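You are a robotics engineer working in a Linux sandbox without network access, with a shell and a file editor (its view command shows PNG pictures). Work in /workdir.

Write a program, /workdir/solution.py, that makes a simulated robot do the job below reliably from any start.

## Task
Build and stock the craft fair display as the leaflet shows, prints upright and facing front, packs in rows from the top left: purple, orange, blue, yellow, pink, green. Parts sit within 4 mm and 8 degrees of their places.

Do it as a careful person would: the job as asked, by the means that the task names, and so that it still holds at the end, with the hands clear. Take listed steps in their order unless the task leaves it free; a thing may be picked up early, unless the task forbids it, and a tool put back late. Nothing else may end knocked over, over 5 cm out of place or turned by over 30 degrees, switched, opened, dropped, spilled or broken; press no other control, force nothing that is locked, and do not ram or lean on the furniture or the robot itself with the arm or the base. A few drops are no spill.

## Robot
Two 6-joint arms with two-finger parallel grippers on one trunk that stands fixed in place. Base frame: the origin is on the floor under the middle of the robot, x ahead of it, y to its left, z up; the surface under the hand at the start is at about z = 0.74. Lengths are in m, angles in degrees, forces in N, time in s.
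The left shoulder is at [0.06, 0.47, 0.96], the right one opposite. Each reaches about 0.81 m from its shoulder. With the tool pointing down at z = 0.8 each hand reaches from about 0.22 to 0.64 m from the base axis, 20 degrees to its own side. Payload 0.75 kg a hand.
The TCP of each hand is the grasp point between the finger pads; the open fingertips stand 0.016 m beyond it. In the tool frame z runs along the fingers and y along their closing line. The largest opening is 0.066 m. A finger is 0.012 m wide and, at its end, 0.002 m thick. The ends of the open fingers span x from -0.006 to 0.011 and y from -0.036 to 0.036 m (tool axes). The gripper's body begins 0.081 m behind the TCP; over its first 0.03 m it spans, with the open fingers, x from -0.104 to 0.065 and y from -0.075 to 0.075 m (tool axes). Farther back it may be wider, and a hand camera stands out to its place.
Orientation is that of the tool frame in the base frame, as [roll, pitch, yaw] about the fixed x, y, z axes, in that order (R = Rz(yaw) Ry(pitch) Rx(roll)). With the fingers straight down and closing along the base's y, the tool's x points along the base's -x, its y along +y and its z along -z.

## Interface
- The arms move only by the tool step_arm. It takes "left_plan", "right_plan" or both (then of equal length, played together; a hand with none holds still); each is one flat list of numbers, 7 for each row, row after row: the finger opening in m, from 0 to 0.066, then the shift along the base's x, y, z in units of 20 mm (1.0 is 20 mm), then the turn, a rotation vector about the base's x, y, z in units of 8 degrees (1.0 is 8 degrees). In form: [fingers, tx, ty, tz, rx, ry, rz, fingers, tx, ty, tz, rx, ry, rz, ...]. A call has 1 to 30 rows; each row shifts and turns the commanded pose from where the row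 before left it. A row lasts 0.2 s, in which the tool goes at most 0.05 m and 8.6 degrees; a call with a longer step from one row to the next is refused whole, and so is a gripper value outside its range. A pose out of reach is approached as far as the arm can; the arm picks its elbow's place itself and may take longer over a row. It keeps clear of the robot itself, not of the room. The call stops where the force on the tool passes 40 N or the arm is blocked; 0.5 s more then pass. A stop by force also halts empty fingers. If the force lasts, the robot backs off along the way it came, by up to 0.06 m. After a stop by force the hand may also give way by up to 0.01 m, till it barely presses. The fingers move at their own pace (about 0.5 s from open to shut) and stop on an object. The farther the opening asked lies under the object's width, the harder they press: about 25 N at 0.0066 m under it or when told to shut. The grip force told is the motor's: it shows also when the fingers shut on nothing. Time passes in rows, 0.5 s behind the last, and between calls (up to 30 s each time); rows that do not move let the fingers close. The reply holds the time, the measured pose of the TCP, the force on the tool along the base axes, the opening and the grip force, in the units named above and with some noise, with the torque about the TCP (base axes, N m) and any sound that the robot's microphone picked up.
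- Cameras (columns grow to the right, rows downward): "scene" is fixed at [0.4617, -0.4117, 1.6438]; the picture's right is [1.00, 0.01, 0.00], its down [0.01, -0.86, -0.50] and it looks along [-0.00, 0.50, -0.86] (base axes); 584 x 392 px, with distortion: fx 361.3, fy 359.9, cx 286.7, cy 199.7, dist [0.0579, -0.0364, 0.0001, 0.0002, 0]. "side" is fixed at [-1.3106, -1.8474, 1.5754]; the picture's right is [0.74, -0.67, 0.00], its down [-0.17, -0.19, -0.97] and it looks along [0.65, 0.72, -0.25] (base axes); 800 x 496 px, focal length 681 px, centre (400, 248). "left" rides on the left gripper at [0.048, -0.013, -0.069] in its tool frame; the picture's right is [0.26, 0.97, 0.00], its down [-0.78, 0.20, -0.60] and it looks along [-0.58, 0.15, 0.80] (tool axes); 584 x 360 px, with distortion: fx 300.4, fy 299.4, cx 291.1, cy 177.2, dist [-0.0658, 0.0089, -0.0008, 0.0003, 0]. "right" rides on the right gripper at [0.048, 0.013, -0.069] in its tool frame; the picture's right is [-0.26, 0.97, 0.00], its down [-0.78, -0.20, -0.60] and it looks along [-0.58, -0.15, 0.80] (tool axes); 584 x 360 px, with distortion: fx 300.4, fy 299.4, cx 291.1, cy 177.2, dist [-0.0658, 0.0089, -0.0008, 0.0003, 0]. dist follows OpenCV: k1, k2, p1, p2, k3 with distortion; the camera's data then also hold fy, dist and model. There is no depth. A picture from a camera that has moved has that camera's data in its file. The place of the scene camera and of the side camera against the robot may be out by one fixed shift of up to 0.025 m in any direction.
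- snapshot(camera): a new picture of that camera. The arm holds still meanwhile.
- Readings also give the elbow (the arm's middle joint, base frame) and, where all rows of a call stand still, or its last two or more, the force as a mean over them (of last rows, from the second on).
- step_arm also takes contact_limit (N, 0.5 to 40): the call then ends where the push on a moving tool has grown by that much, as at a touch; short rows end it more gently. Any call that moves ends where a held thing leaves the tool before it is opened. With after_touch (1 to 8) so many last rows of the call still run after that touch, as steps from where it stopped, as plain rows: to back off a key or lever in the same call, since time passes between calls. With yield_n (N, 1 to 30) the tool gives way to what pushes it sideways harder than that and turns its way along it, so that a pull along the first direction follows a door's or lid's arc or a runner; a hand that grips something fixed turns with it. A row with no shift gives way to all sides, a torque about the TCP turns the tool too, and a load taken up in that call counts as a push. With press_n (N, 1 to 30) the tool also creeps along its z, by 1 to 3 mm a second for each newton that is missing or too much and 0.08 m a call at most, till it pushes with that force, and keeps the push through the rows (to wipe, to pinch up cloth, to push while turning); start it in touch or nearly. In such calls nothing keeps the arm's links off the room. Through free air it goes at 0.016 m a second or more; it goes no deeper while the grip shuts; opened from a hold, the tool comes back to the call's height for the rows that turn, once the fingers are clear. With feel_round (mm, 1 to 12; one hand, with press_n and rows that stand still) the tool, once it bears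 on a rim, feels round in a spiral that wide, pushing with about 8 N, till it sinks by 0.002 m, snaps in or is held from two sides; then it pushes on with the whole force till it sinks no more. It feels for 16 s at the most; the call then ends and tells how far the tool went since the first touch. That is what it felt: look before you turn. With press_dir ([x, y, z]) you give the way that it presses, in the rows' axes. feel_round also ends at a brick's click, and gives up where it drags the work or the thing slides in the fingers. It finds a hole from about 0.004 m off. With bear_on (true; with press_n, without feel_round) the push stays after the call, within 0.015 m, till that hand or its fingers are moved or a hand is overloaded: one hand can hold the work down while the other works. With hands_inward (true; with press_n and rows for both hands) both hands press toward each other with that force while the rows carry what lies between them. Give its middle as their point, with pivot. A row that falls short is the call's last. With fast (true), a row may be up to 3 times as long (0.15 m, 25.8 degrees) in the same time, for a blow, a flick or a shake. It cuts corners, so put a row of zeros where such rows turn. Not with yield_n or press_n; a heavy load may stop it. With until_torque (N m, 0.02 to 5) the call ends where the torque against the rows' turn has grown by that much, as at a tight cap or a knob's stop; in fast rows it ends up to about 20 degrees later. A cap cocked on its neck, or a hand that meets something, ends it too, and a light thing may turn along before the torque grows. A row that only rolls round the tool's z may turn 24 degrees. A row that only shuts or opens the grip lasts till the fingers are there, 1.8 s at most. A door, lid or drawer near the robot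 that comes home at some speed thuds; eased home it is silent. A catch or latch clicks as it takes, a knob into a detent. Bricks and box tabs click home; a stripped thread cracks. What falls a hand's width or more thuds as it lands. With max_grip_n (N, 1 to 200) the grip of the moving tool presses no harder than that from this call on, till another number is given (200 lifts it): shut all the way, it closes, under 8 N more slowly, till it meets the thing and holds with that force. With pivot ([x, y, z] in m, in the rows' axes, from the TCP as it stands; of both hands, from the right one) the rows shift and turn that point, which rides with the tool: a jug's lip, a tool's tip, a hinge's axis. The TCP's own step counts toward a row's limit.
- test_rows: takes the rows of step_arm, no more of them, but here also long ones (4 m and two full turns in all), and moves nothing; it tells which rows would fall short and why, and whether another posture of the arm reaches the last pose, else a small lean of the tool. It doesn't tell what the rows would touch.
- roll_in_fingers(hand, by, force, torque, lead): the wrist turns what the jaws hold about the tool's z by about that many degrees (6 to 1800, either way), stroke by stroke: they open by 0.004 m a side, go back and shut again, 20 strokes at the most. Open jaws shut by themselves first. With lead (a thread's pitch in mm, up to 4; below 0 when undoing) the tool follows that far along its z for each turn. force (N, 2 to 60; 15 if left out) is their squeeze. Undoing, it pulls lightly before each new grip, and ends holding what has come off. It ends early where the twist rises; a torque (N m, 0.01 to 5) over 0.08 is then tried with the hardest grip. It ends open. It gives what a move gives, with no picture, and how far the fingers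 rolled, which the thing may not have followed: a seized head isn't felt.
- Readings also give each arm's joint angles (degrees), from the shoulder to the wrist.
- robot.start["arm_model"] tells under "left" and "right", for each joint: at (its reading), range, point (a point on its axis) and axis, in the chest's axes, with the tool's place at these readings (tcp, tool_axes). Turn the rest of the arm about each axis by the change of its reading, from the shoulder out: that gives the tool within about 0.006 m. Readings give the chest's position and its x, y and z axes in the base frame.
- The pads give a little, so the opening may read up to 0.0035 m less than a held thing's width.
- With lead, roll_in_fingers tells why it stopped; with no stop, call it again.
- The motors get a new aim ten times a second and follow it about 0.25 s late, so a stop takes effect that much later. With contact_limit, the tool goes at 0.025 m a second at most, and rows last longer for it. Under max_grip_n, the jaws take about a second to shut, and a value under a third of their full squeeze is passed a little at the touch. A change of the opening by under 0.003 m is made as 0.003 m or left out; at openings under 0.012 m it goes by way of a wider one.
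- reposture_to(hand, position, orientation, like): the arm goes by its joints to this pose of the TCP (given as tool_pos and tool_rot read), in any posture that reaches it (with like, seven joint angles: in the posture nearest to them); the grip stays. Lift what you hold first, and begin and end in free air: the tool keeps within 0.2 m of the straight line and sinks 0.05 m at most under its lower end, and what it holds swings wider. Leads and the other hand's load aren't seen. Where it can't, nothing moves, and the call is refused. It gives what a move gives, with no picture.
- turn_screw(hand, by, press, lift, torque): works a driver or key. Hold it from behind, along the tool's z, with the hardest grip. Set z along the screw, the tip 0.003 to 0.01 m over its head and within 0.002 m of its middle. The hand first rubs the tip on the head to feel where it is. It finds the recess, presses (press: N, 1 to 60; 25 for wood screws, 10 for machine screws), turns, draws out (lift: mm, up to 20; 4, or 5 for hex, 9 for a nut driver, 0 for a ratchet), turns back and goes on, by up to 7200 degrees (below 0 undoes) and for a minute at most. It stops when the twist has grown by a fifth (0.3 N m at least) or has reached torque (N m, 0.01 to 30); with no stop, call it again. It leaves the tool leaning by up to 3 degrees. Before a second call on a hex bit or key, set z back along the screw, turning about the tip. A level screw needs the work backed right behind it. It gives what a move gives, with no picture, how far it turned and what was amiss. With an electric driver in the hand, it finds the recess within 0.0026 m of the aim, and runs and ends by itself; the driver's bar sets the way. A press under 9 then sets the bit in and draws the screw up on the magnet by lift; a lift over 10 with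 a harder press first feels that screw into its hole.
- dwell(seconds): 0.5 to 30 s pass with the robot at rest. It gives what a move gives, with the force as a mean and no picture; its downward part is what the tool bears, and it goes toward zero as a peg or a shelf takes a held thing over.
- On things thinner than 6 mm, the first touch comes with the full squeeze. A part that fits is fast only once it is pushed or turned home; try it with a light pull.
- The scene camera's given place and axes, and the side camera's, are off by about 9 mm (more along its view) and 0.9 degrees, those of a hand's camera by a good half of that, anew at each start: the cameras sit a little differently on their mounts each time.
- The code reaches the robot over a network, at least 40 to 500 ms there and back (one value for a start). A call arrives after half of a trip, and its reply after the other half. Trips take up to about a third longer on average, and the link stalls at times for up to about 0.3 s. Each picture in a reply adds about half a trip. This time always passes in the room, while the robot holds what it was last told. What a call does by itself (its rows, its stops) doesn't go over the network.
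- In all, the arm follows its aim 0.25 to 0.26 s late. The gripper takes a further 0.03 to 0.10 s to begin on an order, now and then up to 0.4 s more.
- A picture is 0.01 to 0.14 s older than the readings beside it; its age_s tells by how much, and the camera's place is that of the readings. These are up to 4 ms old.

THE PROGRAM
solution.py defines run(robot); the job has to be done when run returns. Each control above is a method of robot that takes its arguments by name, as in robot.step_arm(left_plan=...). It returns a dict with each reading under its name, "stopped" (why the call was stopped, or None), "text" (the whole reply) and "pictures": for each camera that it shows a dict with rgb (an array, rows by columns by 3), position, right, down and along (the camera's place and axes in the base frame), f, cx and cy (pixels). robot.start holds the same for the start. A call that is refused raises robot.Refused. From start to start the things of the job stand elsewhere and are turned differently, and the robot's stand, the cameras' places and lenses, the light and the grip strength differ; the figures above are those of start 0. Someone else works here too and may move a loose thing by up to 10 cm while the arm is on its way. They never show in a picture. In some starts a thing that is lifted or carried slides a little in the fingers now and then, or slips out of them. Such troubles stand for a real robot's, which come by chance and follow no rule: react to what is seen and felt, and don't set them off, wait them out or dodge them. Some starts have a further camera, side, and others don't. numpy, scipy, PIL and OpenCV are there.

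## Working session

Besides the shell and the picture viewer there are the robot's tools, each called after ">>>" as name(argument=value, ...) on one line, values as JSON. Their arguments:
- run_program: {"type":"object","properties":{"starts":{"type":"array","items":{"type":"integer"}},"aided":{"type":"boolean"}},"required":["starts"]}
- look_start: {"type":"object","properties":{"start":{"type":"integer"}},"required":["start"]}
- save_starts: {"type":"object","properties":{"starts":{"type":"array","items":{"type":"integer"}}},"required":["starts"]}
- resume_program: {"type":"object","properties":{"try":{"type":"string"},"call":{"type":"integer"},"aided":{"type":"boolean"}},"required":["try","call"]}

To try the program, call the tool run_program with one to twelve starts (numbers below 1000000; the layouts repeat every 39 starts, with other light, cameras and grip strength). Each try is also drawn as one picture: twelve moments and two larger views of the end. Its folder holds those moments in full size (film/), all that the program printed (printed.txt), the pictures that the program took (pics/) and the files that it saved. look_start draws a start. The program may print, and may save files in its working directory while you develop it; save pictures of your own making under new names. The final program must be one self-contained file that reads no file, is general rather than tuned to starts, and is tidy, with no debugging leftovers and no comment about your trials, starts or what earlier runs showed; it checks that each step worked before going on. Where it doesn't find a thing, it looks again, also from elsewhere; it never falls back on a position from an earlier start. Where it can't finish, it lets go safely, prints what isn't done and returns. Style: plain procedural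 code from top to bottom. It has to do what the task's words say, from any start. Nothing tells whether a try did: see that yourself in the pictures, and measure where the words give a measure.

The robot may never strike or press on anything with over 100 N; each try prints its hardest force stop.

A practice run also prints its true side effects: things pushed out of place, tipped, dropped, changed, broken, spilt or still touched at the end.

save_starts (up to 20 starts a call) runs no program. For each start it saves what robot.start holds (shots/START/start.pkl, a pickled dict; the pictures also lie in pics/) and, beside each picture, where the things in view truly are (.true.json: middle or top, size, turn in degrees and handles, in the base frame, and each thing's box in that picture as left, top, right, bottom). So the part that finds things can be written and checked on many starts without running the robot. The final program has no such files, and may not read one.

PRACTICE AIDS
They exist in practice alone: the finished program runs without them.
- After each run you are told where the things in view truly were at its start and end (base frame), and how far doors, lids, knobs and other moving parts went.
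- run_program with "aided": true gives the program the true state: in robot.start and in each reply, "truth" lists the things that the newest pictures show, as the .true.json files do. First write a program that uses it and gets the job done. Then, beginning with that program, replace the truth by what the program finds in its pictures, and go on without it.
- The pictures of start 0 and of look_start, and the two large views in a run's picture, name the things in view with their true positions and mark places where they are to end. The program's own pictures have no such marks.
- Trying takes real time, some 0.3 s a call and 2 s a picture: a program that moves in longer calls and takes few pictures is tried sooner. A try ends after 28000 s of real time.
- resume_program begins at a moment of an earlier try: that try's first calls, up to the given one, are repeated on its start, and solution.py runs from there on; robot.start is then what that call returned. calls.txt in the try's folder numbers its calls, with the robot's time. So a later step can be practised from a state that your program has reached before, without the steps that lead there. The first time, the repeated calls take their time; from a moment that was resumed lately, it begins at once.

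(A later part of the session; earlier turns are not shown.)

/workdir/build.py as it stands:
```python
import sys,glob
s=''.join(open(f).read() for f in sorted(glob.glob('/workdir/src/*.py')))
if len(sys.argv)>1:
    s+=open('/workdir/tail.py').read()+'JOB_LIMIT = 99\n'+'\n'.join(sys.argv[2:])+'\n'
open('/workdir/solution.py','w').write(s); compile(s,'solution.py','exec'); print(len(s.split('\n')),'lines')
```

```bash
cd /workdir && cat src/60_look.py
```

```text
# ---------------------------------------------------------------- looking

DOUBT = {'stored': [0.6, 0.6, 0.3, 1.5, 1.5, 0.8], 'placed': [1, 1, 0.8, 2, 2, 1], 'loose': [3, 3, 1.5, 2, 2, 2.5],
         'held': [4, 0.8, 4, 1.5, 4, 1.5]}


class Setback(Exception):
    """A step did not come off; the job looks afresh and tries again."""


def on_table(world):
    return [p for p in world.parts if p.state in ('stored', 'loose', 'placed')]


def finger_items(chain, width):
    return [item(finger_shape(k), chain + [node(frame(Y * k * width / 2))], 'finger') for k in (-1, 1)]


def table_items(world, chain=()):
    return ([item(shape, chain, name) for name, shape in world.fixtures.items()]
            + [item(p.kind.shape, [*chain, *p.chain], p.name) for p in on_table(world)])


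def arm_items(world, looking=None):
    items = []
    for arm in world.arms:
        items += finger_items([arm.node], arm.width)
        items += [item(shape, [node(F)], 'arm') for shape, F in zip(link_shapes(), arm_frames(arm, arm.q))]
        if arm is not looking:
            items.append(item(palm_shape(arm.side), [arm.node], 'arm'))
        if arm.part:
            items.append(item(arm.part.kind.shape, arm.part.chain, arm.part.name))
    return items


def frozen(view, items):
    """The view with its camera, and these items, held as they are now."""
    return Bag(rgb=view.rgb, lens=view.lens, chain=[node(chain_frame(view.chain))],
               arms=[item(it.shape, [node(chain_frame(it.chain))], 'arm') for it in items])


def known_names(world):
    return set(world.fixtures) | {p.name for p in world.parts if p.state in ('stored', 'placed')}


def doubt(n, sigma, level=False):
    """Give a node a fresh prior about where it is now; with level, sigma is along the board's axes."""
    axes = carry_over(frame(R=n.T[:3, :3])) if level else np.eye(6)
    n.T0, n.cov = n.T, axes @ np.diag(np.square(sigma)) @ axes.T


def share_found(m, names):
    """The share of the named things' visible edge that the pictures bear out, and how much of it is visible."""
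    rows = np.isin(m.name, list(names)) & ~m.faint if m else np.zeros(0, bool)
    return (m.found[rows].mean() if rows.any() else 0), rows.sum()


def evidence(m, part):
    """How much more of the part's edge is borne out than would be by chance."""
    return (m.found - np.where(m.faint, 0.35, 0.5))[m.name == part.name].sum() if m else -np.inf


def sees(m, part, least=0.6):
    share, amount = share_found(m, [part.name])
    return share > least and amount >= 12


def refutes(m, part):
    share, amount = share_found(m, [part.name])
    return share < (0.45 if part.state == 'loose' else 0.35) and amount >= 25


def hand_view(world, arm):
    picture = world.robot.snapshot(camera=arm.name)['pictures'][arm.name]
    camera = read_camera(picture)
    arm.stated_mounts.append(to_six(inv(arm.reading) @ camera))
    take_pose(arm, camera @ inv(from_six(np.median(arm.stated_mounts, 0))))
    arm.plan = [arm.q]
    return make_view(picture, [arm.node, arm.mount])


def seek(views, part, tools, known, tries):
    """Search for the part near where it is thought to be, and farther off if it isn't plainly there."""
    free, best = [*tools, part.node], None
    first, cov = [n.T for n in free], part.node.cov
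    for widen in (1, 2.5):
        for n, T in zip(free, first):
            n.T = T
        part.node.cov = cov * widen ** 2
        m = fit(views, free, known | {part.name}, int(tries * widen), 3, tools)
        if best is None or evidence(m, part) > evidence(best[0], part) + 8:
            best = m, [n.T for n in free], part.node.cov
        if sees(m, part, 0.8) or tries < 100:
            break
    for n, T in zip(free, best[1]):
        n.T = T
    part.node.cov = best[2]


def look(world, arms, parts=(), tries=30, touching=()):
    """Take a picture with each arm, and fit these arms and the parts to it, the first part most thoroughly.
    Gives the measurement, or None if the pictures don't show what is known to be there."""
    views = [hand_view(world, arm) for arm in arms]
    for view, arm in zip(views, arms):
        view.items = table_items(world) + arm_items(world, arm)
    for p in parts:
        doubt(p.node, DOUBT[p.state], level=p.state != 'held')
    carriers = [arm for arm in world.arms if any(arm is a for a in arms) or any(arm.part is p for p in parts)]
    for arm in carriers:
        doubt_tool(arm)
        if any(arm is a for a in touching):
            arm.node.cov = arm.node.cov + np.diag(np.square(spread(1.5, 0.4)))
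    tools, names = [arm.node for arm in carriers], {p.name for p in parts}
    known, free = known_names(world) - names, tools + [p.node for p in parts]
    fit(views, tools, known, tries, 2)
    for p in reversed(parts):
        seek(views, p, tools, known, 200 if p is parts[0] else 30)
    m = fit(views, free, known | names | {p.name for p in on_table(world)}, 0)
    share, amount = share_found(m, known)
    if m is None or (share < 0.55 and amount > 40):
        for n in free:
            n.T, n.post = n.T0, n.cov
        return None
    for arm in carriers:
        if all(arm is not a for a in touching):
            learn_errors(arm)
    m.views = [frozen(view, arm_items(world, arm)) for view, arm in zip(views, arms)]
    return m


def calibrate_cameras(world):
    """Find how each hand's camera sits, from the outline of its fingers against the bright room."""
    views = {arm.name: [] for arm in world.arms}
    for k, (bend, opening) in enumerate([(45, 66), (45, 36), (25, 66), (60, 50), (30, 30), (70, 66)]):
        for arm in world.arms:
            set_opening(arm, opening)
            follow(arm, [arm.q, np.r_[PARKED[:4], bend, 25 * (k // 2)]])
        play(world)
        sure = k > 0
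        for arm in world.arms:
            view = hand_view(world, arm)
            view.chain, view.items = [arm.mount], finger_items([], arm.width)
            views[arm.name].append(view)
            if k > 0:
                arm.mount.T = arm.mount.T0
                m = fit(views[arm.name], [arm.mount], tries=200, rounds=4)
                sure &= m is not None and m.found.mean() > 0.5 and np.sqrt(np.diag(m.cov)[:3]).max() < 0.7
        if sure:
            return


# ---------------------------------------------------------------- finding the board and the loose parts

MAT_HEIGHT = 748
CELL, FIELD = 3.0, ((-260, 280), (-570, 570))


def cells(x, y, step):
    return np.stack(np.meshgrid(np.arange(*x, step), np.arange(*y, step), 0.0, indexing='ij'), -1)[:, :, 0]


def survey_view(view):
    """Note for each second pixel which known item it shows, and how far off that is."""
    h, w = view.rgb.shape[:2]
    pixels = np.stack(np.meshgrid(np.arange(0, w, 2), np.arange(0, h, 2)), -1)
    depth, which = cast(view, pixel_rays(view, pixels))
    view.depth = cv2.erode(np.minimum(depth, 1e4).astype(np.float32).reshape(pixels.shape[:2]), np.ones((3, 3)))
    view.shows = np.array([it.name for it in view.items] + [''])[which].reshape(pixels.shape[:2])
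    return view


def laid_out(view, points):
    """The colours at a grid of points, and which of them are in plain view."""
    local = put(inv(chain_frame(view.chain)), points)
    pixels = project(view, local).astype(np.float32)
    depth = cv2.remap(view.depth, pixels / 2, None, cv2.INTER_NEAREST)
    return colours_at(view, pixels), in_picture(view, pixels) & (local[..., 2] > 20) & (local[..., 2] < depth + 6)


def peaks(score, count, apart):
    """The rows and columns of the highest peaks of a map."""
    tops = np.argwhere(score >= cv2.dilate(score, np.ones((apart, apart))))
    return tops[np.argsort(-score[tuple(tops.T)])[:count]]


def scene_view(world, picture):
    """A picture of the scene camera, in the robot's frame."""
    for arm in world.arms:
        place_arm(arm, arm.shoulder)
    return frozen(make_view(picture, [node(read_camera(picture))]), arm_items(world))


def find_board(world, views):
    """Find the mat and the base in the scene camera's pictures, and tell the arms where they stand."""
    step, stated, total, count = 5, chain_frame(views[0].chain), 0, 1e-6
    area, patch = cells((50, 900), (-650, 850), step) + MAT_HEIGHT * Z, cells((-250, 250), (-500, 500), step)
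    for view in views:
        view.items = view.arms
        survey_view(view)
        colours, plain = laid_out(view, area)
        bright = colours.mean(2) / np.percentile(colours.mean(2)[plain], 75)
        total, count = total + (np.clip(bright, 0.3, 0.8) - 0.55) * plain, count + plain
    yaws, matches = np.arange(-12, 13, 3), []
    for yaw in yaws:
        local = patch @ turn(Z, yaw)
        off_mat, off_base = box_distance(world.fixtures['mat'], local - Z), box_distance(world.fixtures['base'], local + Z)
        pattern = np.where(off_mat > 0, 1.0 * (off_mat < 30), -0.5) + 1.5 * (off_base == 0)
        matches.append(cv2.matchTemplate((total / count).astype(np.float32), pattern.astype(np.float32), cv2.TM_CCORR))
    best = 0.5, None
    for i, j in peaks(np.max(matches, 0), 4, 9):
        yaw = yaws[np.array(matches)[:, i, j].argmax()]
        board = node(frame(area[i, j] - patch[0, 0], turn(Z, yaw)), [20, 20, 20, 0.8, 0.8, 2])
        for view in views:
            view.items = view.arms + table_items(world, [board])
        share = share_found(fit(views, [board], known_names(world), 300, 4), ['mat', 'base'])[0]
        if share > best[0]:
            best = share, board.T
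        if share > 0.75:
            break
    if best[1] is None:
        return False
    R = turn(Z, to_six(best[1])[5])
    board = frame((stated[:3, 3] - R @ put(inv(best[1]), stated[:3, 3])) * [1, 1, 0] + MAT_HEIGHT * Z, R)
    for arm in world.arms:
        place_arm(arm, inv(board) @ arm.shoulder)
    return True


def furnish(world, views):
    for view in views:
        view.items = table_items(world) + view.arms


def ground_under(world, points):
    """The height of the table, the mat or the base under the points."""
    over = [box_distance(world.fixtures[name], points * [1, 1, 0] + z * Z) == 0 for name, z in (('base', 1), ('mat', -1))]
    return np.select(over, [14, 0], -8)


def hue_and_strength(view, colours):
    """Hue in degrees and strength of colours, as they would be in white light."""
    white = np.median(view.rgb[::2, ::2][view.shows == 'table'], 0) if (view.shows == 'table').sum() > 200 else np.ones(3)
    hsv = cv2.cvtColor((colours / white * white.mean()).reshape(-1, 1, 3).astype(np.float32), cv2.COLOR_RGB2HSV)
    hsv = hsv.reshape(colours.shape)
    return hsv[..., 0], hsv[..., 1] * np.clip((hsv[..., 2] - 50) / 40, 0, 1)


def likeness(view, colours, hue):
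    found, strength = hue_and_strength(view, colours)
    return np.exp(-(((found - hue + 180) % 360 - 180) / 22) ** 2) * np.clip(strength / 0.3, 0, 1) ** 2


def colour_votes(views, part):
    """How much of each of the packs' colours the part shows."""
    votes = np.full(len(PACK_HUES), 0.1)
    for view in views:
        colours = view.rgb[::2, ::2][view.shows == part.name]
        if len(colours):
            votes += [likeness(view, colours, hue).sum() for hue in PACK_HUES.values()]
    return votes / votes.sum()


def outline_guesses(world, views, kind, rest, count):
    """Poses at which the pictures show an outline like that of the part's top, when it lies turned by rest."""
    low = put(rest, np.vstack(kind.shape.solids))[:, 2].min()
    rest = raised(rest, -low)
    rest[:2, 3] -= put(rest, kind.shape.centre)[:2]
    points, along = put(rest, kind.shape.p), kind.shape.along @ rest[:3, :3].T
    top = (points[:, 2] > points[:, 2].max() - 0.5) & (np.abs(along[:, 2]) < 0.1)
    area = cells(*FIELD, CELL)
    area[..., 2] = ground_under(world, area)
    total, weight = 0, 1.0
    for view in views:
        colours, plain = laid_out(view, area + points[:, 2].max() * Z)
        gx, gy = (cv2.Sobel(np.log(colours + 40), cv2.CV_32F, *d) / 4 for d in ((0, 1), (1, 0)))
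        slope = ((gx + 1j * gy) ** 2).mean(2)
        plain = cv2.erode(plain.astype(np.uint8), np.ones((3, 3)))
        total, weight = total + plain * slope / (np.abs(slope) + 0.1 ** 2), weight + plain
    field = cv2.GaussianBlur(np.dstack([(total / weight).real, (total / weight).imag]).astype(np.float32), (0, 0), 0.8)
    half, yaws, matches = int(kind.shape.radius / CELL) + 2, np.arange(0, 360, 2.0), []
    field = cv2.copyMakeBorder(field, *[half] * 4, cv2.BORDER_CONSTANT)
    for R in turn(Z, yaws):
        across = -((along[top] @ R.T) @ [1, 1j, 0]) ** 2
        pattern = np.zeros((2 * half + 1, 2 * half + 1, 2), np.float32)
        np.add.at(pattern, tuple(np.round((points[top] @ R.T)[:, :2] / CELL + half).astype(int).T), np.c_[across.real, across.imag])
        matches.append(cv2.matchTemplate(field, pattern, cv2.TM_CCORR))
    best, way = np.max(matches, 0), np.argmax(matches, 0)
    return [frame(area[i, j], turn(Z, yaws[way[i, j]])) @ rest for i, j in peaks(best, count, 7)]


def spray_guesses(world, views, kind, rest, count):
    """Poses at which the pictures show purple where the spray's collar and cap would be."""
    rest = raised(rest, -put(rest, corners((-17, 17), (-17, 17), (0, 58)))[:, 2].min())
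    rest[:2, 3] -= put(rest, 84 * Z)[:2]
    area = cells(*FIELD, CELL)
    area[..., 2] = ground_under(world, area)
    total, weight = 0, 1.0
    for view in views:
        colours, plain = laid_out(view, area + put(rest, 84 * Z))
        pixels = project(view, put(inv(chain_frame(view.chain)), area + put(rest, 84 * Z))).astype(np.float32)
        bare = cv2.remap(np.isin(view.shows, [*world.fixtures, '']).astype(np.uint8), pixels / 2, None, cv2.INTER_NEAREST)
        total, weight = total + likeness(view, colours, PACK_HUES['purple']) * plain * bare, weight + plain * bare
    score = cv2.GaussianBlur((total / weight).astype(np.float32), (0, 0), 3)
    return [frame(area[i, j], R) @ rest for i, j in peaks(score, count, 15) if score[i, j] > 0.08
            for R in turn(Z, np.arange(0, 360, 22.5))]


def try_pose(world, views, part, pose, state='loose'):
    """Fit the part to the views from a guess. Gives the evidence for it, whether that suffices, and the pose."""
    set_down(part, pose, state)
    half = part.kind.shape.half
    doubt(part.node, np.r_[3, 3, 3, np.clip(230 / np.sqrt(half @ half - half ** 2), 2, 12)] if state == 'loose' else DOUBT[state])
    furnish(world, views)
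    m = fit(views, [part.node], {part.name}, 30)
    part.state = 'missing'
    return evidence(m, part), sees(m, part, 0.65) and evidence(m, part) > 12, part.node.T, state


def stands_free(world, part, pose):
    room = np.array([5.0])
    close_in(room, part.kind.cloud, raised(pose, 5)[None], standing(world, part))
    return room[0] > -2.5


def find_parts(world, views, jobs):
    """Search the views for the missing parts."""
    for sort, kind in world.kinds.items():
        missing = [p for p in world.parts if p.sort == sort and p.state == 'missing']
        for part in list(missing):
            places = [job for job in jobs if job.sort == sort and not job.part] + [part.home] * bool(part.home)
            for place in places if part.home else ():
                _, enough, pose, state = try_pose(world, views, part, place.goal, place.state)
                if enough and stands_free(world, part, pose):
                    set_down(part, pose, state)
                    missing = [p for p in missing if p is not part]
                    break
        for rests in kind.rests:
            if not missing:
                break
            furnish(world, views)
            for view in views:
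                survey_view(view)
            search, count = (spray_guesses, 2) if sort == 'spray' else (outline_guesses, 3 + 2 * len(missing))
            guesses = [pose for rest in rests for pose in search(world, views, kind, rest, count)]
            found = [try_pose(world, views, missing[0], pose) for pose in guesses if stands_free(world, missing[0], pose)]
            for _, enough, pose, state in sorted(found, key=lambda f: -f[0]):
                if missing and enough and stands_free(world, missing[0], pose):
                    set_down(missing.pop(0), pose, state)
```

```bash
cd /workdir && cat src/70_plan.py
```

```text
# ---------------------------------------------------------------- planning: room, routes and views

MARGIN, BACK, HOVER = 24, 38, 18
PARKED = np.array([12, -15, 100, 0, 85, 0.0])


def pose_of(part):
    return chain_frame(part.chain)


def in_hand(arm):
    return chain_frame(arm.part.chain[1:])


def other_arm(world, arm):
    return world.arms[arm is world.arms[0]]


def finger_gap(arm):
    return int(round(arm.grip_width if arm.part else arm.opening))


def standing(world, but=None):
    """Everything that stands on the table, as obstacles."""
    parts = [p for p in on_table(world) if p is not but]
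    return [(shape, np.eye(4)) for shape in [*world.fixtures.values(), world.backdrop]] + \
        [(p.kind.bulk, pose_of(p)) for p in parts] + [(world.stand, world.arms[0].first_base @ inv(world.arms[0].shoulder))]


def arm_bodies(arm, q, opening=None):
    """The shapes of an arm and of what it holds, with their clouds and their frames at q."""
    upper, fore, tool = arm_frames(arm, q)
    shapes = [hand_shape(arm.side, finger_gap(arm) if opening is None else opening), *link_shapes()]
    bodies = [(shape, shape.cloud, F) for shape, F in zip(shapes, (tool, upper, fore))]
    if arm.part:
        bodies.append((arm.part.kind.bulk, arm.part.kind.cloud, tool @ in_hand(arm)))
    return bodies


def swept_by(arm, postures):
    return [(shape, F) for shape, _, frames in arm_bodies(arm, np.array(postures)) for F in frames]


def room_for(arm, q, obstacles, most=MARGIN, opening=None):
    room = np.full(len(q), float(most))
    for _, cloud, frames in arm_bodies(arm, q, opening):
        close_in(room, cloud, frames, obstacles)
    return room


def posture_cost(q):
    """The price of a nearly stretched elbow or a nearly straight wrist; inf beyond the joints' limits."""
    cost = (np.maximum(48 - q[..., 2], 0) / 14) ** 2 + (np.maximum(32 - q[..., 4], 0) / 10) ** 2
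    return np.where(((q > LOW) & (q < HIGH)).all(-1), cost, np.inf)


def room_cost(room):
    return np.where(room > 2.5, (12 / np.maximum(room, 1)) ** 2, np.inf)


def swing_cost(q, r):
    return np.abs((q - r) * [2, 2, 1.5, 1, 1, 1]).max(-1) / 100


def joint_line(arm, a, b):
    """Postures from a to b, with the rows that it takes to get to each."""
    path = np.linspace(a, b, int(np.abs((b - a) * [7, 7, 5, 2, 2, 1]).max() / 9) + 2)
    tool = tool_at(arm, path)
    far, angle = gap(tool[:-1], tool[1:])
    rows = np.maximum.reduce([far / 40, angle / 7.6, np.abs(np.diff(path, axis=0)).max(1) / 9])
    return path, np.r_[0, np.cumsum(rows + 1e-6)]


def escapes(arm, q):
    """Postures next to q that lead away from the table."""
    tool = tool_at(arm, q)
    moved = joints_for(arm, np.array([raised(tool, 45), raised(tool, 100), raised(drawn_back(tool, 50), 15)]))
    options = np.vstack([moved, q - np.outer([7, 14, 24], np.eye(6)[1])])
    return [q] + list(options[np.isfinite(posture_cost(options)) & (np.abs(options - q).max(1) < 50)])


def find_route(arm, goal, obstacles):
    """The quickest route found that keeps its distance, with the most that it falls short of that distance."""
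    start, rng = arm.plan[-1], np.random.default_rng(0)
    ends = np.array([start, goal])
    end_tools, end_room = tool_at(arm, ends), room_for(arm, ends, obstacles)
    checked = {}

    def shortfall(a, b):
        key = (*a, *b)
        if key not in checked:
            path = joint_line(arm, a, b)[0]
            far, angle = zip(*(gap(T, tool_at(arm, path)) for T in end_tools))
            wanted = (end_room[:, None] - 1.5 + 0.2 * (np.array(far) + np.array(angle))).min(0)
            checked[key] = (np.minimum(wanted, MARGIN) - room_for(arm, path, obstacles)).max()
        return checked[key]

    def duration(route):
        return swing_cost(np.array(route[:-1]), np.array(route[1:])).sum()

    pairs = list(itertools.product(escapes(arm, start), escapes(arm, goal)))
    detours = np.clip((start + goal) / 2 + rng.normal([-8, -20, 10, 0, 0, 0], [15, 15, 15, 20, 20, 20], (12, 6)), LOW, HIGH)
    plain = sorted(([start, a, b, goal] for a, b in pairs), key=duration)
    roundabout = sorted(([start, a, c, b, goal] for a, b in pairs for c in detours), key=duration)
    best = None, np.inf
    for route in plain + roundabout:
        short = -np.inf
        for k in np.argsort([np.abs(b - a).max() for a, b in zip(route, route[1:])]):
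            if short < best[1]:
                short = max(short, shortfall(route[k], route[k + 1]))
        if short < best[1]:
            best = route, short
        if best[1] <= 0 or len(checked) > (160 if best[1] > 4 else 70):
            break
    return best


def follow(arm, route):
    """Queue a route, slower at its ends and bends."""
    for a, b in zip(route, route[1:]):
        path, rows = joint_line(arm, a, b)
        if rows[-1] > 0.01:
            pace = np.ones(int(np.ceil(rows[-1] + 1.2)))
            pace[0], pace[-1] = 0.5, 0.3
            at = np.cumsum(pace) / pace.sum() * rows[-1]
            add_rows(arm, np.array([np.interp(at, rows, joint) for joint in path.T]).T)


def travel(world, arm, goal, then=()):
    """Queue a safe move to the posture goal, with the other arm clear of it and of the postures in then."""
    other, table = other_arm(world, arm), standing(world)
    if len(then) and room_for(arm, np.array([goal, *then]), swept_by(other, other.plan[-1:])).min() < MARGIN:
        travel(world, other, PARKED)
    route, short = find_route(arm, goal, table + swept_by(other, other.plan[len(arm.plan) - 1:-1:2] + other.plan[-1:]))
    if short > 0 and len(other.rows) > len(arm.rows):
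        pause(arm, len(other.rows) - len(arm.rows))
        route, short = find_route(arm, goal, table + swept_by(other, other.plan[-1:]))
    if short > 8 and goal is not PARKED and not other.part and np.abs(other.plan[-1] - PARKED).max() > 5:
        travel(world, other, PARKED)
        return travel(world, arm, goal)
    if short > MARGIN - 6:
        raise Setback(f'no free way for the {arm.name} arm')
    pause(other, max(len(arm.rows) - len(other.rows), 0) * bool(other.rows))
    follow(arm, route)


def hidden(eye, points, obstacles):
    blocked = np.zeros(len(points), bool)
    for shape, T in obstacles:
        local = inv(T)
        blocked |= ray_hits(shape, put(local, eye), (points - eye) @ local[:3, :3].T) < 1
    return blocked


def past_fingers(arm, points):
    """Which points, given in the frame of the arm's camera, lie in its picture and clear of its open fingers."""
    rays, eye = cells((-0.95, 0.96), (-0.55, 0.56), 0.025) + Z, arm.mount.T
    clear = ~hidden(put(eye, 12 * Z), put(eye, 300 * rays.reshape(-1, 3)), [(hand_shape(arm.side, WIDE_OPEN), np.eye(4))])
    clear = np.pad(clear.reshape(rays.shape[:2]), 1)
    index = np.round((points[..., :2] / np.maximum(points[..., 2:], 1) - rays[0, 0, :2]) / 0.025).astype(int) + 1
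    index = np.clip(index, 0, np.array(clear.shape) - 1)
    return clear[index[..., 0], index[..., 1]]


def find_view(world, arm, points, near, far, others, slope=(15, 80), wish=0.7):
    """A posture from which the arm's camera sees the points, clear of the table's things and of the others;
    None if there is none. wish is what the sight is worth against the way there."""
    rng, count = np.random.default_rng(world.effort), 5000
    down, heading, distance = np.radians(rng.uniform(*slope, count)), rng.uniform(-2.2, 2.2, count), rng.uniform(near, far, count)
    sight = np.c_[np.cos(down) * np.cos(heading), np.cos(down) * np.sin(heading), -np.sin(down)]
    right = unit(np.cross(sight, rng.normal(size=(count, 3))))
    targets = points.mean(0) + rng.normal(size=(count, 3)) * points.std(0) / 2
    cameras = frame(targets - sight * distance[:, None], np.stack([right, np.cross(sight, right), sight], -1)) @ spin(0, 9)
    q = joints_for(arm, cameras @ inv(arm.mount.T))
    cost = 0.5 * posture_cost(q) + 1.2 * swing_cost(q, arm.plan[-1]) + distance / 100
    cameras, q, cost = (v[np.isfinite(cost)] for v in (cameras, q, cost))
    framed = past_fingers(arm, put(inv(cameras), points))
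    chosen = np.argsort(cost + wish / (framed.mean(1) + 0.02) ** 1.5)[:250]
    obstacles = standing(world) + others
    chosen = chosen[room_for(arm, q[chosen], obstacles, MARGIN + 6, WIDE_OPEN) >= MARGIN + 6][:40]
    for k in chosen:
        cost[k] += wish / ((framed[k] & ~hidden(cameras[k, :3, 3], points, obstacles)).mean() + 0.02) ** 1.5
    return q[chosen[cost[chosen].argmin()]] if len(chosen) else None


# ---------------------------------------------------------------- planning: grips and handovers

HANDOVER_COST = 7


def some_grips(grips, rows):
    return Bag(T=grips.T[rows], width=grips.width[rows], cost=grips.cost[rows])


def held_grip(arm):
    return Bag(T=inv(in_hand(arm))[None], width=np.array([arm.grip_width]), cost=np.zeros(1))


def grip_costs(kind, grips):
    """The price of a grip by itself: far from the part's middle, its weight has a long lever."""
    return grips.cost + (length(put(grips.T, PAD) - kind.shape.centre) / 60) ** 2


def station_costs(arm, kind, grips, pose, lift, obstacles):
    """The price of taking or leaving the part at pose with each grip, and the posture there."""
    T = pose @ grips.T
    stops = np.stack([T, drawn_back(T, 12), drawn_back(T, 25), drawn_back(T, BACK), raised(T, lift / 2), raised(T, lift)])
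    q = joints_for(arm, stops[[0, 3, 5]])
    lever = (np.cross(put(pose, kind.shape.centre) - put(T, PAD), Z) * T[:, :3, 1]).sum(1)
    looking_up = np.maximum((T @ arm.mount.T)[:, 2, 2] + 0.5, 0)
    cost = posture_cost(q).max(0) + (lever / 30) ** 2 + 3 * looking_up + swing_cost(q[0], PARKED) / 2
    cost[np.abs(q - q[0]).max((0, 2)) > 40] = np.inf
    for width in np.unique(grips.width):
        rows = np.flatnonzero(np.isfinite(cost) & (grips.width == width))
        room = np.full(len(rows), 14.0)
        for k, stop in enumerate(stops[:, rows]):
            close_in(room, hand_shape(arm.side, opening_for(width) if k < 4 else int(width)).cloud, stop, obstacles)
        close_in(room, link_shapes()[1].cloud, arm_frames(arm, q[0, rows])[1], obstacles)
        cost[rows] += room_cost(room)
    return cost, q[0]


def hands_room(giver, given, taken):
    """The room between the two hands for each pair of grips, as one comes in and the other leaves."""
    room = np.full(len(given.T), 16.0)
    for a, b in set(zip(given.width, taken.width)):
        rows = np.flatnonzero((given.width == a) & (taken.width == b))
        part = room[rows]
        for leave, come in [(0, 0), (0, 19), (19, 0), (0, BACK), (BACK, 0)]:
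            frames = inv(drawn_back(given.T[rows], leave)) @ drawn_back(taken.T[rows], come)
            close_in(part, hand_shape(-giver.side, opening_for(b)).cloud, frames,
                     [(hand_shape(giver.side, opening_for(a)), np.eye(4))])
        room[rows] = part
    return room


def best_pairs(giver, given, before, taken, after, limit, count=4):
    """The cheapest pairs of grips that fit on the part together, as (price, giver's grip, taker's grip)."""
    i, j = np.flatnonzero(before < limit), np.flatnonzero(after < limit)
    i, j = np.repeat(i, len(j)), np.tile(j, len(i))
    spine = np.array([(3, 0, 10), (0, 0, -10), (0, 0, -30), (0, 0, -50), (0, 0, -85), (0, 60, -85), (0, -60, -85),
                      (50, 0, -80), (-85, 0, -115), (0, 0, -140)])
    girth = np.array([8, 13, 20, 26, 22, 18, 18, 10, 20, 38])
    order = np.argsort(before[i] + after[j], kind='stable')
    pairs = []
    for first in range(0, min(len(order), 60000), 1500):
        a, b = i[order[first:first + 1500]], j[order[first:first + 1500]]
        if before[a[0]] + after[b[0]] + 1 > limit:
            break
        apart = length(put(given.T[a], spine)[:, :, None] - put(taken.T[b], spine)[:, None]) - girth - girth[:, None]
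        likely = apart.min((1, 2)) > np.where(np.maximum(given.width[a], taken.width[b]) > 30, -8, 4)
        a, b = a[likely], b[likely]
        price = before[a] + after[b] + 1.5 * room_cost(hands_room(giver, some_grips(given, a), some_grips(taken, b)))
        pairs = sorted(pairs + [p for p in zip(price, a, b) if p[0] < limit])[:count]
        if len(pairs) == count:
            limit = pairs[-1][0]
    return pairs


def find_meeting(world, giver, given, taken, near, onward, part):
    """Where in the air the part can change hands: its pose, or None. near and onward are the two arms'
    postures before and after; given and taken are single grips."""
    taker, rng, count = other_arm(world, giver), np.random.default_rng(world.effort), 3000
    between = (giver.base[:3, 3] + taker.base[:3, 3]) / 2
    middles = np.c_[rng.uniform(-150, -30, count), between[1] + rng.uniform(-110, 110, count), rng.uniform(150, 290, count)]
    swings = rng.normal(size=(count, 3)) * rng.uniform(10, 80, (count, 1))
    R = Rotation.from_rotvec(swings, degrees=True).as_matrix() @ (tool_at(giver, near) @ inv(given.T[0]))[:3, :3]
    poses = frame(middles, R) @ frame(-part.kind.shape.centre)
    stops = [joints_for(arm, np.stack([poses @ g.T, drawn_back(poses @ g.T, BACK + 15)])) for arm, g in ((giver, given), (taker, taken))]
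    cost = 2 * (swing_cost(stops[0][0], near) + swing_cost(stops[1][0], onward)) + swing_cost(stops[1][0], taker.q)
    for q in stops:
        cost += 2 * posture_cost(q - [0, 0, 12, 0, 8, 0]).max(0) + np.where(np.abs(q[1] - q[0]).max(1) < 30, 0, np.inf)
    chosen = np.argsort(cost)[:150]
    chosen = chosen[np.isfinite(cost[chosen])]
    room, table = np.full(len(chosen), MARGIN + 6.0), standing(world, part)
    close_in(room, part.kind.cloud, poses[chosen], table)
    for arm, q, grip in zip((giver, taker), stops, (given, taken)):
        for k in (0, 1):
            close_in(room, hand_shape(arm.side, opening_for(grip.width[0])).cloud, tool_at(arm, q[k, chosen]), table)
    for k in chosen[room >= MARGIN + 6][:20]:
        bodies = [arm_bodies(arm, q[:, k], 20)[:3] for arm, q in zip((giver, taker), stops)]
        spare = np.full(2, float(MARGIN))
        for mine, theirs in (bodies, bodies[::-1]):
            for _, cloud, frames in mine:
                close_in(spare, cloud, frames, [(shape, F[0]) for shape, _, F in theirs[1:]])
        if spare.min() >= MARGIN:
            return poses[k]
    return None


def ends_for(world, part, goal, lift, obstacles):
    """For each arm, the price of leaving the part at its goal with each grip, the way round and the posture."""
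    ends = {}
    for arm in world.arms:
        found = [station_costs(arm, part.kind, part.kind.grips, goal @ spin(2, t), lift, obstacles) for t in part.kind.turns]
        cost, q = (np.array(column) for column in zip(*found))
        way, rows = cost.argmin(0), np.arange(cost.shape[1])
        ends[arm.name] = Bag(cost=cost[way, rows] + grip_costs(part.kind, part.kind.grips), q=q[way, rows])
    return ends


def plan_from(world, part, arm, grips, before, postures, ends, limit, twice=False):
    """The cheapest way on from one of the grips by a handover, or by two, as a plan; None if there is none."""
    taker, all_grips = other_arm(world, arm), part.kind.grips
    after, onward = ends[taker.name].cost, ends[taker.name].q
    if twice:
        between, after = grip_costs(part.kind, all_grips), np.full(len(after), np.inf)
        firsts = best_pairs(arm, grips, before, all_grips, between, limit, 300)
        usable = np.where(np.isin(np.arange(len(after)), [b for _, _, b in firsts]), between, np.inf)
        for price, a, _ in reversed(best_pairs(taker, all_grips, usable, all_grips, ends[arm.name].cost, limit, 12)):
            after[a] = price + HANDOVER_COST
        onward = np.tile(PARKED, (len(after), 1))
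    for price, a, b in best_pairs(arm, grips, before, all_grips, after, limit - HANDOVER_COST, 8):
        given, taken = some_grips(grips, [a]), some_grips(all_grips, [b])
        pose = find_meeting(world, arm, given, taken, postures[a], onward[b], part)
        if pose is not None:
            return Bag(cost=price + HANDOVER_COST, part=part, arm=arm, grip=given, taken=taken, meeting=pose)
    return None


def lift_for(part):
    return (part.kind.depth if part.state == 'placed' else 12 * (part.state == 'stored')) + HOVER + 6


def plan_pick(world, parts, ends, limit=90):
    """The cheapest of the parts to bring to the goal, with the arm and the grip to take it by."""
    best, starts = None, []
    for part, arm in itertools.product(parts, world.arms):
        grips = part.kind.grips
        cost, q = station_costs(arm, part.kind, grips, pose_of(part), lift_for(part), standing(world, part))
        starts.append((part, arm, cost + grip_costs(part.kind, grips), q))
        total = cost + ends[arm.name].cost + swing_cost(q, ends[arm.name].q)
        if total.min() < limit:
            limit = total.min()
            best = Bag(cost=limit, part=part, arm=arm, grip=some_grips(grips, [total.argmin()]), taken=None)
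    for twice in (False, True):
        for part, arm, cost, q in sorted(starts, key=lambda s: s[2].min()):
            if cost.min() + HANDOVER_COST * (1 + 3 * twice) < limit:
                plan = plan_from(world, part, arm, part.kind.grips, cost, q, ends, limit, twice)
                if plan:
                    best, limit = plan, plan.cost
    return best
```

```bash
cd /workdir && cat src/80_skill.py src/90_run.py
```

```text
# ---------------------------------------------------------------- handling

def move(world, touching=()):
    """Play the queued rows. A stop or a lost part is a setback."""
    stopped = play(world, touching)
    for arm in world.arms:
        if arm.part and arm.width < 0.5 * arm.held_width:
            part, arm.grip_width = let_go(arm, 'missing'), None
            raise Setback(f'the {part.name} has slipped out')
    if stopped:
        raise Setback(f'stopped: {stopped}')


def take_hold(arm, part, grip):
    """Note that the part rides on the arm now; the pads have centred it and set it square to them."""
    nominal = inv(grip.T[0] @ frame(PAD))
    slip = to_six(inv(arm.node.T @ frame(PAD)) @ pose_of(part) @ inv(nominal)) * [1, 0, 1, 0, 1, 0]
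    part.node, part.state = node(from_six(slip)), 'held'
    part.chain = [arm.node, node(frame(PAD)), part.node, node(nominal)]
    arm.part, arm.held_width = part, arm.width


def let_go(arm, state):
    part, arm.part = arm.part, None
    set_down(part, pose_of(part), state)
    return part


def stand_off(arm, T, width, obstacles, least=BACK):
    """How far behind the grip T the hand is clear, and whether its fingers can open wide there."""
    backs = np.arange(BACK, 115, 12.0)
    q = joints_for(arm, np.array([drawn_back(T, back) for back in backs]))
    narrow, wide = (room_for(arm, q, obstacles, 18, opening) for opening in (opening_for(width), WIDE_OPEN))
    usable = np.cumprod(np.r_[True, (np.isfinite(posture_cost(q)) & (narrow > 2.5))[1:]])
    k = np.argmax(usable * (100 + narrow + 4 * (wide > 14) - 0.06 * np.abs(backs - least)))
    return backs[k], WIDE_OPEN if wide[k] > 14 else opening_for(width)


def go_empty(world, arm, goal, opening, then=()):
    """Queue a move of an empty hand; its fingers open further only at the end."""
    arm.opening = min(arm.opening, opening)
    travel(world, arm, goal, then)
    arm.opening = opening
    for row in arm.rows[-2:]:
        row[0] = opening / 1000
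    pause(arm, 1)


def close_on(world, arm, part, grip):
    """Put the open fingers round the part and shut them. Tells whether they have stopped on it."""
    T, width = pose_of(part) @ grip.T[0], grip.width[0]
    tips = corners((-5, 10), (0,), (-5, 16))
    arm.grip_width = width
    set_opening(arm, opening_for(width), 1)
    glide(arm, drawn_back(T, 27))
    move(world)
    line_up(world, arm, drawn_back(T, 27), tips, T[:3, :3], [3, min(2.5, (arm.opening - width) / 4), 6], 3)
    glide(arm, T, 8)
    move(world)
    line_up(world, arm, T, tips, T[:3, :3], [2, 1.2, 2], 2)
    set_opening(arm, 0, 2)
    move(world, [arm])
    return -4 < arm.width - width < 3 and arm.width > 0.8


def back_off(world, arm):
    """Open the fingers and draw them straight back till they are clear."""
    width, other, arm.grip_width = arm.grip_width, other_arm(world, arm), None
    set_opening(arm, opening_for(width), 2)
    move(world, [arm])
    back = stand_off(arm, arm.node.T, width, standing(world) + swept_by(other, [other.q]))[0]
    glide(arm, drawn_back(arm.node.T, back), 12)
    move(world)


def pick_up(world, plan):
    arm, part, grip = plan.arm, plan.part, plan.grip
    T, lift = pose_of(part) @ grip.T[0], lift_for(part)
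    back, opening = stand_off(arm, T, grip.width[0], standing(world), BACK + 12)
    go_empty(world, arm, joints_for(arm, drawn_back(T, back)), opening, [joints_for(arm, T)])
    move(world)
    was, m = pose_of(part), look(world, [arm], [part])
    if not sees(m, part):
        set_down(part, was, part.state)
        raise Setback(f'the {part.name} is not seen where it was')
    if any(refutes(m, p) for p in on_table(world) if p.state == 'loose'):
        raise Setback('something has been moved')
    if station_costs(arm, part.kind, grip, pose_of(part), lift, standing(world, part))[0][0] > 3 * plan.cost + 20:
        raise Setback(f'the {part.name} needs another grip')
    if part.state != 'placed':
        part.home = Bag(goal=pose_of(part), state=part.state, rests_on=[])
    if not close_on(world, arm, part, grip):
        raise Setback(f'the grip on the {part.name} has missed')
    take_hold(arm, part, grip)
    glide(arm, raised(arm.node.T, lift), 8)
    move(world)


def hand_over(world, plan):
    giver, taker, part, grip = plan.arm, other_arm(world, plan.arm), plan.part, plan.taken
    T, meeting = plan.meeting @ grip.T[0], joints_for(giver, plan.meeting @ inv(in_hand(giver)))
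    back, opening = stand_off(taker, T, grip.width[0], standing(world) + swept_by(giver, [meeting]), BACK + 24)
    travel(world, giver, meeting, [meeting])
    go_empty(world, taker, joints_for(taker, drawn_back(T, back)), opening)
    move(world)
    if not sees(look(world, [taker, giver], [part]), part):
        raise Setback(f'the {part.name} is not seen in the hand')
    if hands_room(giver, held_grip(giver), grip)[0] < 2:
        raise Setback(f'the {part.name} has slid too far to be handed over')
    if not close_on(world, taker, part, grip):
        raise Setback(f'the other hand has missed the {part.name}')
    let_go(giver, 'held')
    take_hold(taker, part, grip)
    back_off(world, giver)


def aim_of(job):
    """The job's goal, shifted as far as what it rests on stands off its own place."""
    shifts = [np.zeros(3)] * (not job.rests_on)
    for under in job.rests_on:
        point, half = job.goal[:3, 3].copy(), under.part.kind.shape.half[1]
        point[1] = np.clip(point[1], *around(under.goal[1, 3], half))
        shifts.append(put(pose_of(under.part) @ inv(under.goal), point) - point)
    return frame(np.mean(shifts, 0) * [1, 1, 0]) @ job.goal


def way_round(part, goal):
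    """Of the part's equal ways round, the pose that is nearest to the goal."""
    return min((pose_of(part) @ spin(2, t) for t in part.kind.turns), key=lambda T: gap(T, goal)[1])


def in_place(part, job):
    points, T = np.vstack([part.kind.seat, part.kind.shape.centre]), way_round(part, job.goal)
    return length(put(T, points) - put(job.goal, points)).max() < 3.8 and gap(T, job.goal)[1] < 7


def go_and_watch(world, watcher, points, others):
    """Queue a move of an empty hand to where its camera sees the points."""
    for near, far in [(130, 230), (230, 380)]:
        q = find_view(world, watcher, points, near, far, others)
        if q is not None:
            return go_empty(world, watcher, q, WIDE_OPEN)
    raise Setback('no place to look from')


def put_in(world, arm, job, way):
    """Lower the held part into its place while the other hand watches, let go, and look how it sits."""
    part, kind, watcher = arm.part, arm.part.kind, other_arm(world, arm)
    supports = [under.part for under in job.rests_on]
    gates = [0] if job.state == 'loose' else kind.gates

    def tool_for(height):
        return raised(aim_of(job), height) @ spin(2, way) @ inv(in_hand(arm))

    def observe(touching=()):
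        return sees(look(world, [watcher, arm], [part] + supports, touching=touching), part, 0.55)

    def miss():
        return put(pose_of(part) @ spin(2, -way), kind.seat) - put(aim_of(job), kind.seat)

    def lower(T, touching=()):
        glide(arm, T, 4)
        move(world, touching)

    def pass_gate(gate):
        nudge = np.zeros(3)
        for radius in (0, 0, 1.5, 0, 2.5):
            T = frame(nudge) @ tool_for(max(gate - 7, -2.5))
            if radius:
                add_rows(arm, joints_for(arm, frame(radius * turn(Z, np.arange(1, 9) * 60.0) @ X) @ T))
            lower(T, [arm])
            if miss()[:, 2].mean() < max(gate - 4, 1.8):
                return True
            nudge = np.clip(nudge - 0.8 * miss().mean(0) * [1, 1, 0], -3, 3)
        return False

    stops = [joints_for(arm, T) for T in (tool_for(gates[0] + HOVER), tool_for(0), drawn_back(tool_for(0), BACK))]
    travel(world, arm, stops[0], stops)
    points = put(raised(job.goal, gates[0] + 4), np.vstack([kind.seat, kind.shape.centre]))
    go_and_watch(world, watcher, points, swept_by(arm, stops))
    move(world)
    for attempt in range(4):
        if not observe():
            raise Setback(f'the {part.name} is not seen in the hand')
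        lower(tool_for(gates[0] + 11))
        for k in range(4):
            lower(tool_for(gates[0] + 5 - min(k, 1)))
            if np.abs(miss()[:, :2]).max() < 0.9 + 0.3 * k:
                break
        if all(pass_gate(gate) for gate in gates) and miss()[:, 2].mean() > 1.8:
            lower(tool_for(-2), [arm])
        if observe([arm]) and miss()[:, 2].max() < max(gates[-1] - 4, 2.2) and np.abs(miss()[:, :2]).max() < 4.5:
            break
        glide(arm, raised(arm.node.T, gates[0] + HOVER - miss()[:, 2].min()), 8)
        move(world)
    else:
        raise Setback(f'the {part.name} does not go in')
    if miss()[:, 2].min() > 2.5:
        lower(tool_for(-1), [arm])
    let_go(arm, job.state)
    set_down(part, way_round(part, job.goal), job.state)
    back_off(world, arm)
    m = look(world, [watcher, arm], [part] + supports)
    if not sees(m, part, 0.55) or not in_place(part, job):
        raise Setback(f'the {part.name} does not sit right')


def get_clear(world):
    """After a setback: take open fingers off what they are round, and lift what is held clear of the rest."""
    for arm in world.arms:
        arm.rows, arm.plan = [], [arm.q]
    for arm in world.arms:
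        if arm.grip_width and not arm.part:
            back_off(world, arm)
    for arm in world.arms:
        if arm.part:
            lifts, room = np.arange(0, 70, 6.0), np.full(12, 10.0)
            close_in(room, arm.part.kind.cloud, frame(lifts[:, None] * Z) @ pose_of(arm.part), standing(world))
            if room.argmax():
                glide(arm, raised(arm.node.T, lifts[room.argmax()] + 6), 8)
                move(world)


# ---------------------------------------------------------------- the job

MOST_STEPS, MOST_SETBACKS = 80, 7


def make_part(world, kind, name, pose=None):
    part = Bag(kind=world.kinds[kind], sort=kind, name=name, state='missing', node=node(np.eye(4)), job=None, colour=None, home=None)
    part.chain = [part.node]
    if pose is not None:
        set_down(part, pose, 'stored')
        part.home = Bag(goal=pose, state='stored', rests_on=[])
    return part


def set_down(part, pose, state):
    part.node, part.state = node(pose), state
    part.chain = [part.node]


def make_world(robot):
    world = Bag(robot=robot, fixtures=fixture_shapes(), kinds=part_kinds(), effort=0, scene_camera=None,
                backdrop=block((245, 300), (-600, 600), (0, 400), LIGHT), stand=block((-300, 190), (-600, 600), (600, 838), DARK),
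                arms=[make_arm(robot.start, 'left', -1), make_arm(robot.start, 'right', 1)])
    world.parts = [make_part(world, 'side', f'side {k + 1}', frame(p)) for k, p in enumerate(RACKS)]
    world.parts += [make_part(world, 'pack', f'pack {k + 1}', frame(p)) for k, p in enumerate(PACK_HOLDERS)]
    world.parts += [make_part(world, 'shelf', f'shelf {k + 1}') for k in range(3)]
    world.parts += [make_part(world, 'sign', 'sign', frame(SIGN_HOLDER)), make_part(world, 'spray', 'spray'),
                    make_part(world, 'tag', 'tag', frame(TAG_HOLDER))]
    return world


def make_jobs():
    """The leaflet's steps, in its order."""
    def job(name, sort, goal, rests_on=(), colour=None):
        return Bag(name=name, sort=sort, goal=goal, rests_on=list(rests_on), colour=colour, state='placed', part=None, setbacks=0)

    sides = [job(f'{name} side', 'side', frame((0, y, 3))) for name, y in zip(('left', 'right'), SIDE_SLOTS)]
    shelves = [job(f'{name} shelf', 'shelf', frame((x, 0, z - NOTCH_DEPTH)), sides)
               for name, (x, z) in zip(('bottom', 'middle', 'top'), STEPS)]
    packs = []
    for k, colour in enumerate(PACK_HUES):
        shelf = shelves[2 - k // 2]
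        slot = shelf.goal @ frame((0, 40 - 80 * (k % 2), SHELF_HEIGHT - PACK_DEPTH))
        packs.append(job(f'{colour} pack', 'pack', slot, [shelf], colour))
    return [*sides, *shelves, job('sign', 'sign', frame(SIGN_SLOT), sides), *packs,
            job('tester spray', 'spray', frame(POCKET, turn(Z, -90))), job('price tag', 'tag', frame(TAG_SLOT))]


def plan_held(world, arm, job, ends):
    """How the held part gets to its goal: straight from this hand, with its way round, or by a handover."""
    part, grip = arm.part, held_grip(arm)
    costs = [station_costs(arm, part.kind, grip, job.goal @ spin(2, t), part.kind.depth + HOVER, standing(world))[0][0]
             for t in part.kind.turns]
    limit = min(min(costs), 90)
    plan = Bag(taken=None, way=part.kind.turns[np.argmin(costs)]) if min(costs) < 90 else None
    for twice in (False, True):
        if limit > ends[arm.name].cost.min() + 3 * HANDOVER_COST * (1 + twice) or plan is None:
            found = plan_from(world, part, arm, grip, np.zeros(1), arm.q[None], ends, limit, twice)
            if found:
                plan, limit = found, found.cost
    if plan is None:
        raise Setback(f'no way to bring the {part.name} to its place')
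    return plan


def holder(world):
    return next((arm for arm in world.arms if arm.part), None)


def ends_of(world, part, job):
    return ends_for(world, part, job.goal, part.kind.depth + HOVER, standing(world, part))


def bring(world, job, ends):
    """Bring the held part to the job's goal, from hand to hand if need be."""
    for _ in range(4):
        plan = plan_held(world, holder(world), job, ends)
        if not plan.taken:
            return put_in(world, holder(world), job, plan.way)
        hand_over(world, plan)
    raise Setback('no grip reaches the place')


def put_back(world):
    part = holder(world).part
    bring(world, part.home, ends_of(world, part, part.home))


def do_job(world, job):
    def suits(part):
        return part.sort == job.sort and part.colour == job.colour and not part.job

    if holder(world) and (not suits(holder(world).part) or job.setbacks % 4 == 3):
        put_back(world)
    parts = [holder(world).part] if holder(world) else [p for p in on_table(world) if suits(p)]
    if not parts:
        raise Setback('the part is not found')
    parts = [p for p in parts if gap(way_round(p, job.goal), job.goal)[0] < 25] or parts
    ends = ends_of(world, parts[0], job)
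    if not holder(world):
        plan = plan_pick(world, parts, ends)
        if plan is None:
            raise Setback('no way to take the part')
        pick_up(world, plan)
        if plan.taken:
            hand_over(world, plan)
    part = holder(world).part
    bring(world, job, ends)
    job.part, part.job = part, job


def overview(world, views, times, reach=0, tries=30):
    """Add views from above till each spot of the mat, and as far as reach around it, is in so many of them."""
    spots = cells((-205 - reach / 4, 160 + reach), (-450 - reach, 460 + reach), 28)
    spots[..., 2] = ground_under(world, spots) + 20
    for step in range(5):
        furnish(world, views)
        short = (np.full(spots.shape[:2], times) - sum(laid_out(survey_view(view), spots)[1] for view in views)).clip(0)
        short *= np.all([distance_to(shape, put(inv(T), spots)) > 12 for shape, T in standing(world)[3:]], 0)
        arms = []
        for arm in world.arms:
            points = np.repeat(spots.reshape(-1, 3), (short * (spots[..., 1] * arm.side < 0)).ravel(), 0)
            other, world.effort = other_arm(world, arm), world.effort + 1
            if len(points) > 5 * times or (tries > 100 and len(arm.fixes) < 3):
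                points = points if len(points) else spots.reshape(-1, 3)
                q = find_view(world, arm, points[::1 + len(points) // 200], 330, 450, swept_by(other, other.plan[-1:]), (50, 90), 3)
                if q is not None:
                    go_empty(world, arm, q, WIDE_OPEN)
                    arms.append(arm)
        if not arms:
            break
        move(world)
        for arm in arms:
            m = look(world, [arm], tries=tries)
            views += m.views if m else []
    return views


def get_bearings(world):
    """Learn how the cameras sit and where the arms stand at the board. Gives views of the whole table."""
    scenes = [scene_view(world, world.robot.start['pictures']['scene'])]
    calibrate_cameras(world)
    for attempt in range(4):
        scenes.append(scene_view(world, world.robot.snapshot(camera='scene')['pictures']['scene']))
        if find_board(world, scenes):
            views = overview(world, [], 2, tries=400)
            if all(len(arm.fixes) >= 2 for arm in world.arms):
                return views
        for arm in world.arms:
            follow(arm, [arm.q, PARKED - [25, 15 + 8 * attempt, 0, 0, 0, 0]])
        move(world)
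    raise Setback('the board is not found')


def review(world, jobs, views):
    """Check the parts on the table against the views, and which of the jobs are done."""
    for part in on_table(world):
        was, state = pose_of(part), part.state
        doubt(part.node, DOUBT[state], level=True)
        furnish(world, views)
        m = fit(views, [part.node], {part.name}, 30)
        if not sees(m, part):
            set_down(part, was, 'missing' if refutes(m, part) else state)
        part.job = None
    for job in jobs:
        fitting = [p for p in on_table(world) if p.sort == job.sort and p.colour == job.colour and in_place(p, job)]
        job.part = fitting[0] if fitting else None
        if job.part:
            set_down(job.part, way_round(job.part, job.goal), 'placed')
            job.part.job = job


def tell_colours(world, views):
    packs = [p for p in on_table(world) if p.sort == 'pack' and p.state != 'placed']
    taken = [p.colour for p in world.parts if p.sort == 'pack' and p.state in ('placed', 'held')]
    furnish(world, views)
    for view in views:
        survey_view(view)
    votes = np.array([colour_votes(views, p) for p in packs]).reshape(-1, len(PACK_HUES))
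    for i, j in zip(*linear_sum_assignment(votes - 9 * np.isin(list(PACK_HUES), taken), maximize=True)):
        packs[i].colour = list(PACK_HUES)[j]


def take_stock(world, jobs, views=None):
    """Look over the whole table, and from further places for as long as a part is missing."""
    views = views or overview(world, [], 1)
    for times in (2, 3, None):
        review(world, jobs, views)
        find_parts(world, views, jobs)
        tell_colours(world, views)
        if times is None or all(p.state != 'missing' for p in world.parts):
            return review(world, jobs, views)
        overview(world, views, times, 100)


def build(world, jobs):
    take_stock(world, jobs, get_bearings(world))
    stale = False
    for _ in range(MOST_STEPS):
        job = next((job for job in jobs if not job.part), None)
        try:
            if stale or job is None:
                get_clear(world)
                if not holder(world):
                    take_stock(world, jobs)
                stale = False
                if all(job.part for job in jobs):
                    return
            elif job.setbacks >= MOST_SETBACKS or any(j.part and any(job is under for under in j.rests_on) for j in jobs):
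                return
            else:
                world.effort = job.setbacks
                do_job(world, job)
        except Setback as setback:
            print(f'{job.name if job else "last check"}: {setback}')
            stale, world.effort = True, world.effort + 1
            if job:
                job.setbacks += 1


def withdraw(world):
    """Put down what is still held, and take the hands clear of the table."""
    for world.effort in range(3):
        try:
            get_clear(world)
            if holder(world):
                put_back(world)
            for arm in world.arms:
                travel(world, arm, PARKED)
            return move(world)
        except Setback as setback:
            print(f'withdrawing: {setback}')


def run(robot):
    world, jobs = make_world(robot), make_jobs()
    try:
        build(world, jobs)
    except Setback as setback:
        print(setback)
    withdraw(world)
    undone = [job.name for job in jobs if not job.part]
    print('Not done: ' + ', '.join(undone) if undone else 'The display is built and stocked.')
```

```bash
cd /workdir && python build.py dev
```

```text
2132 lines
```

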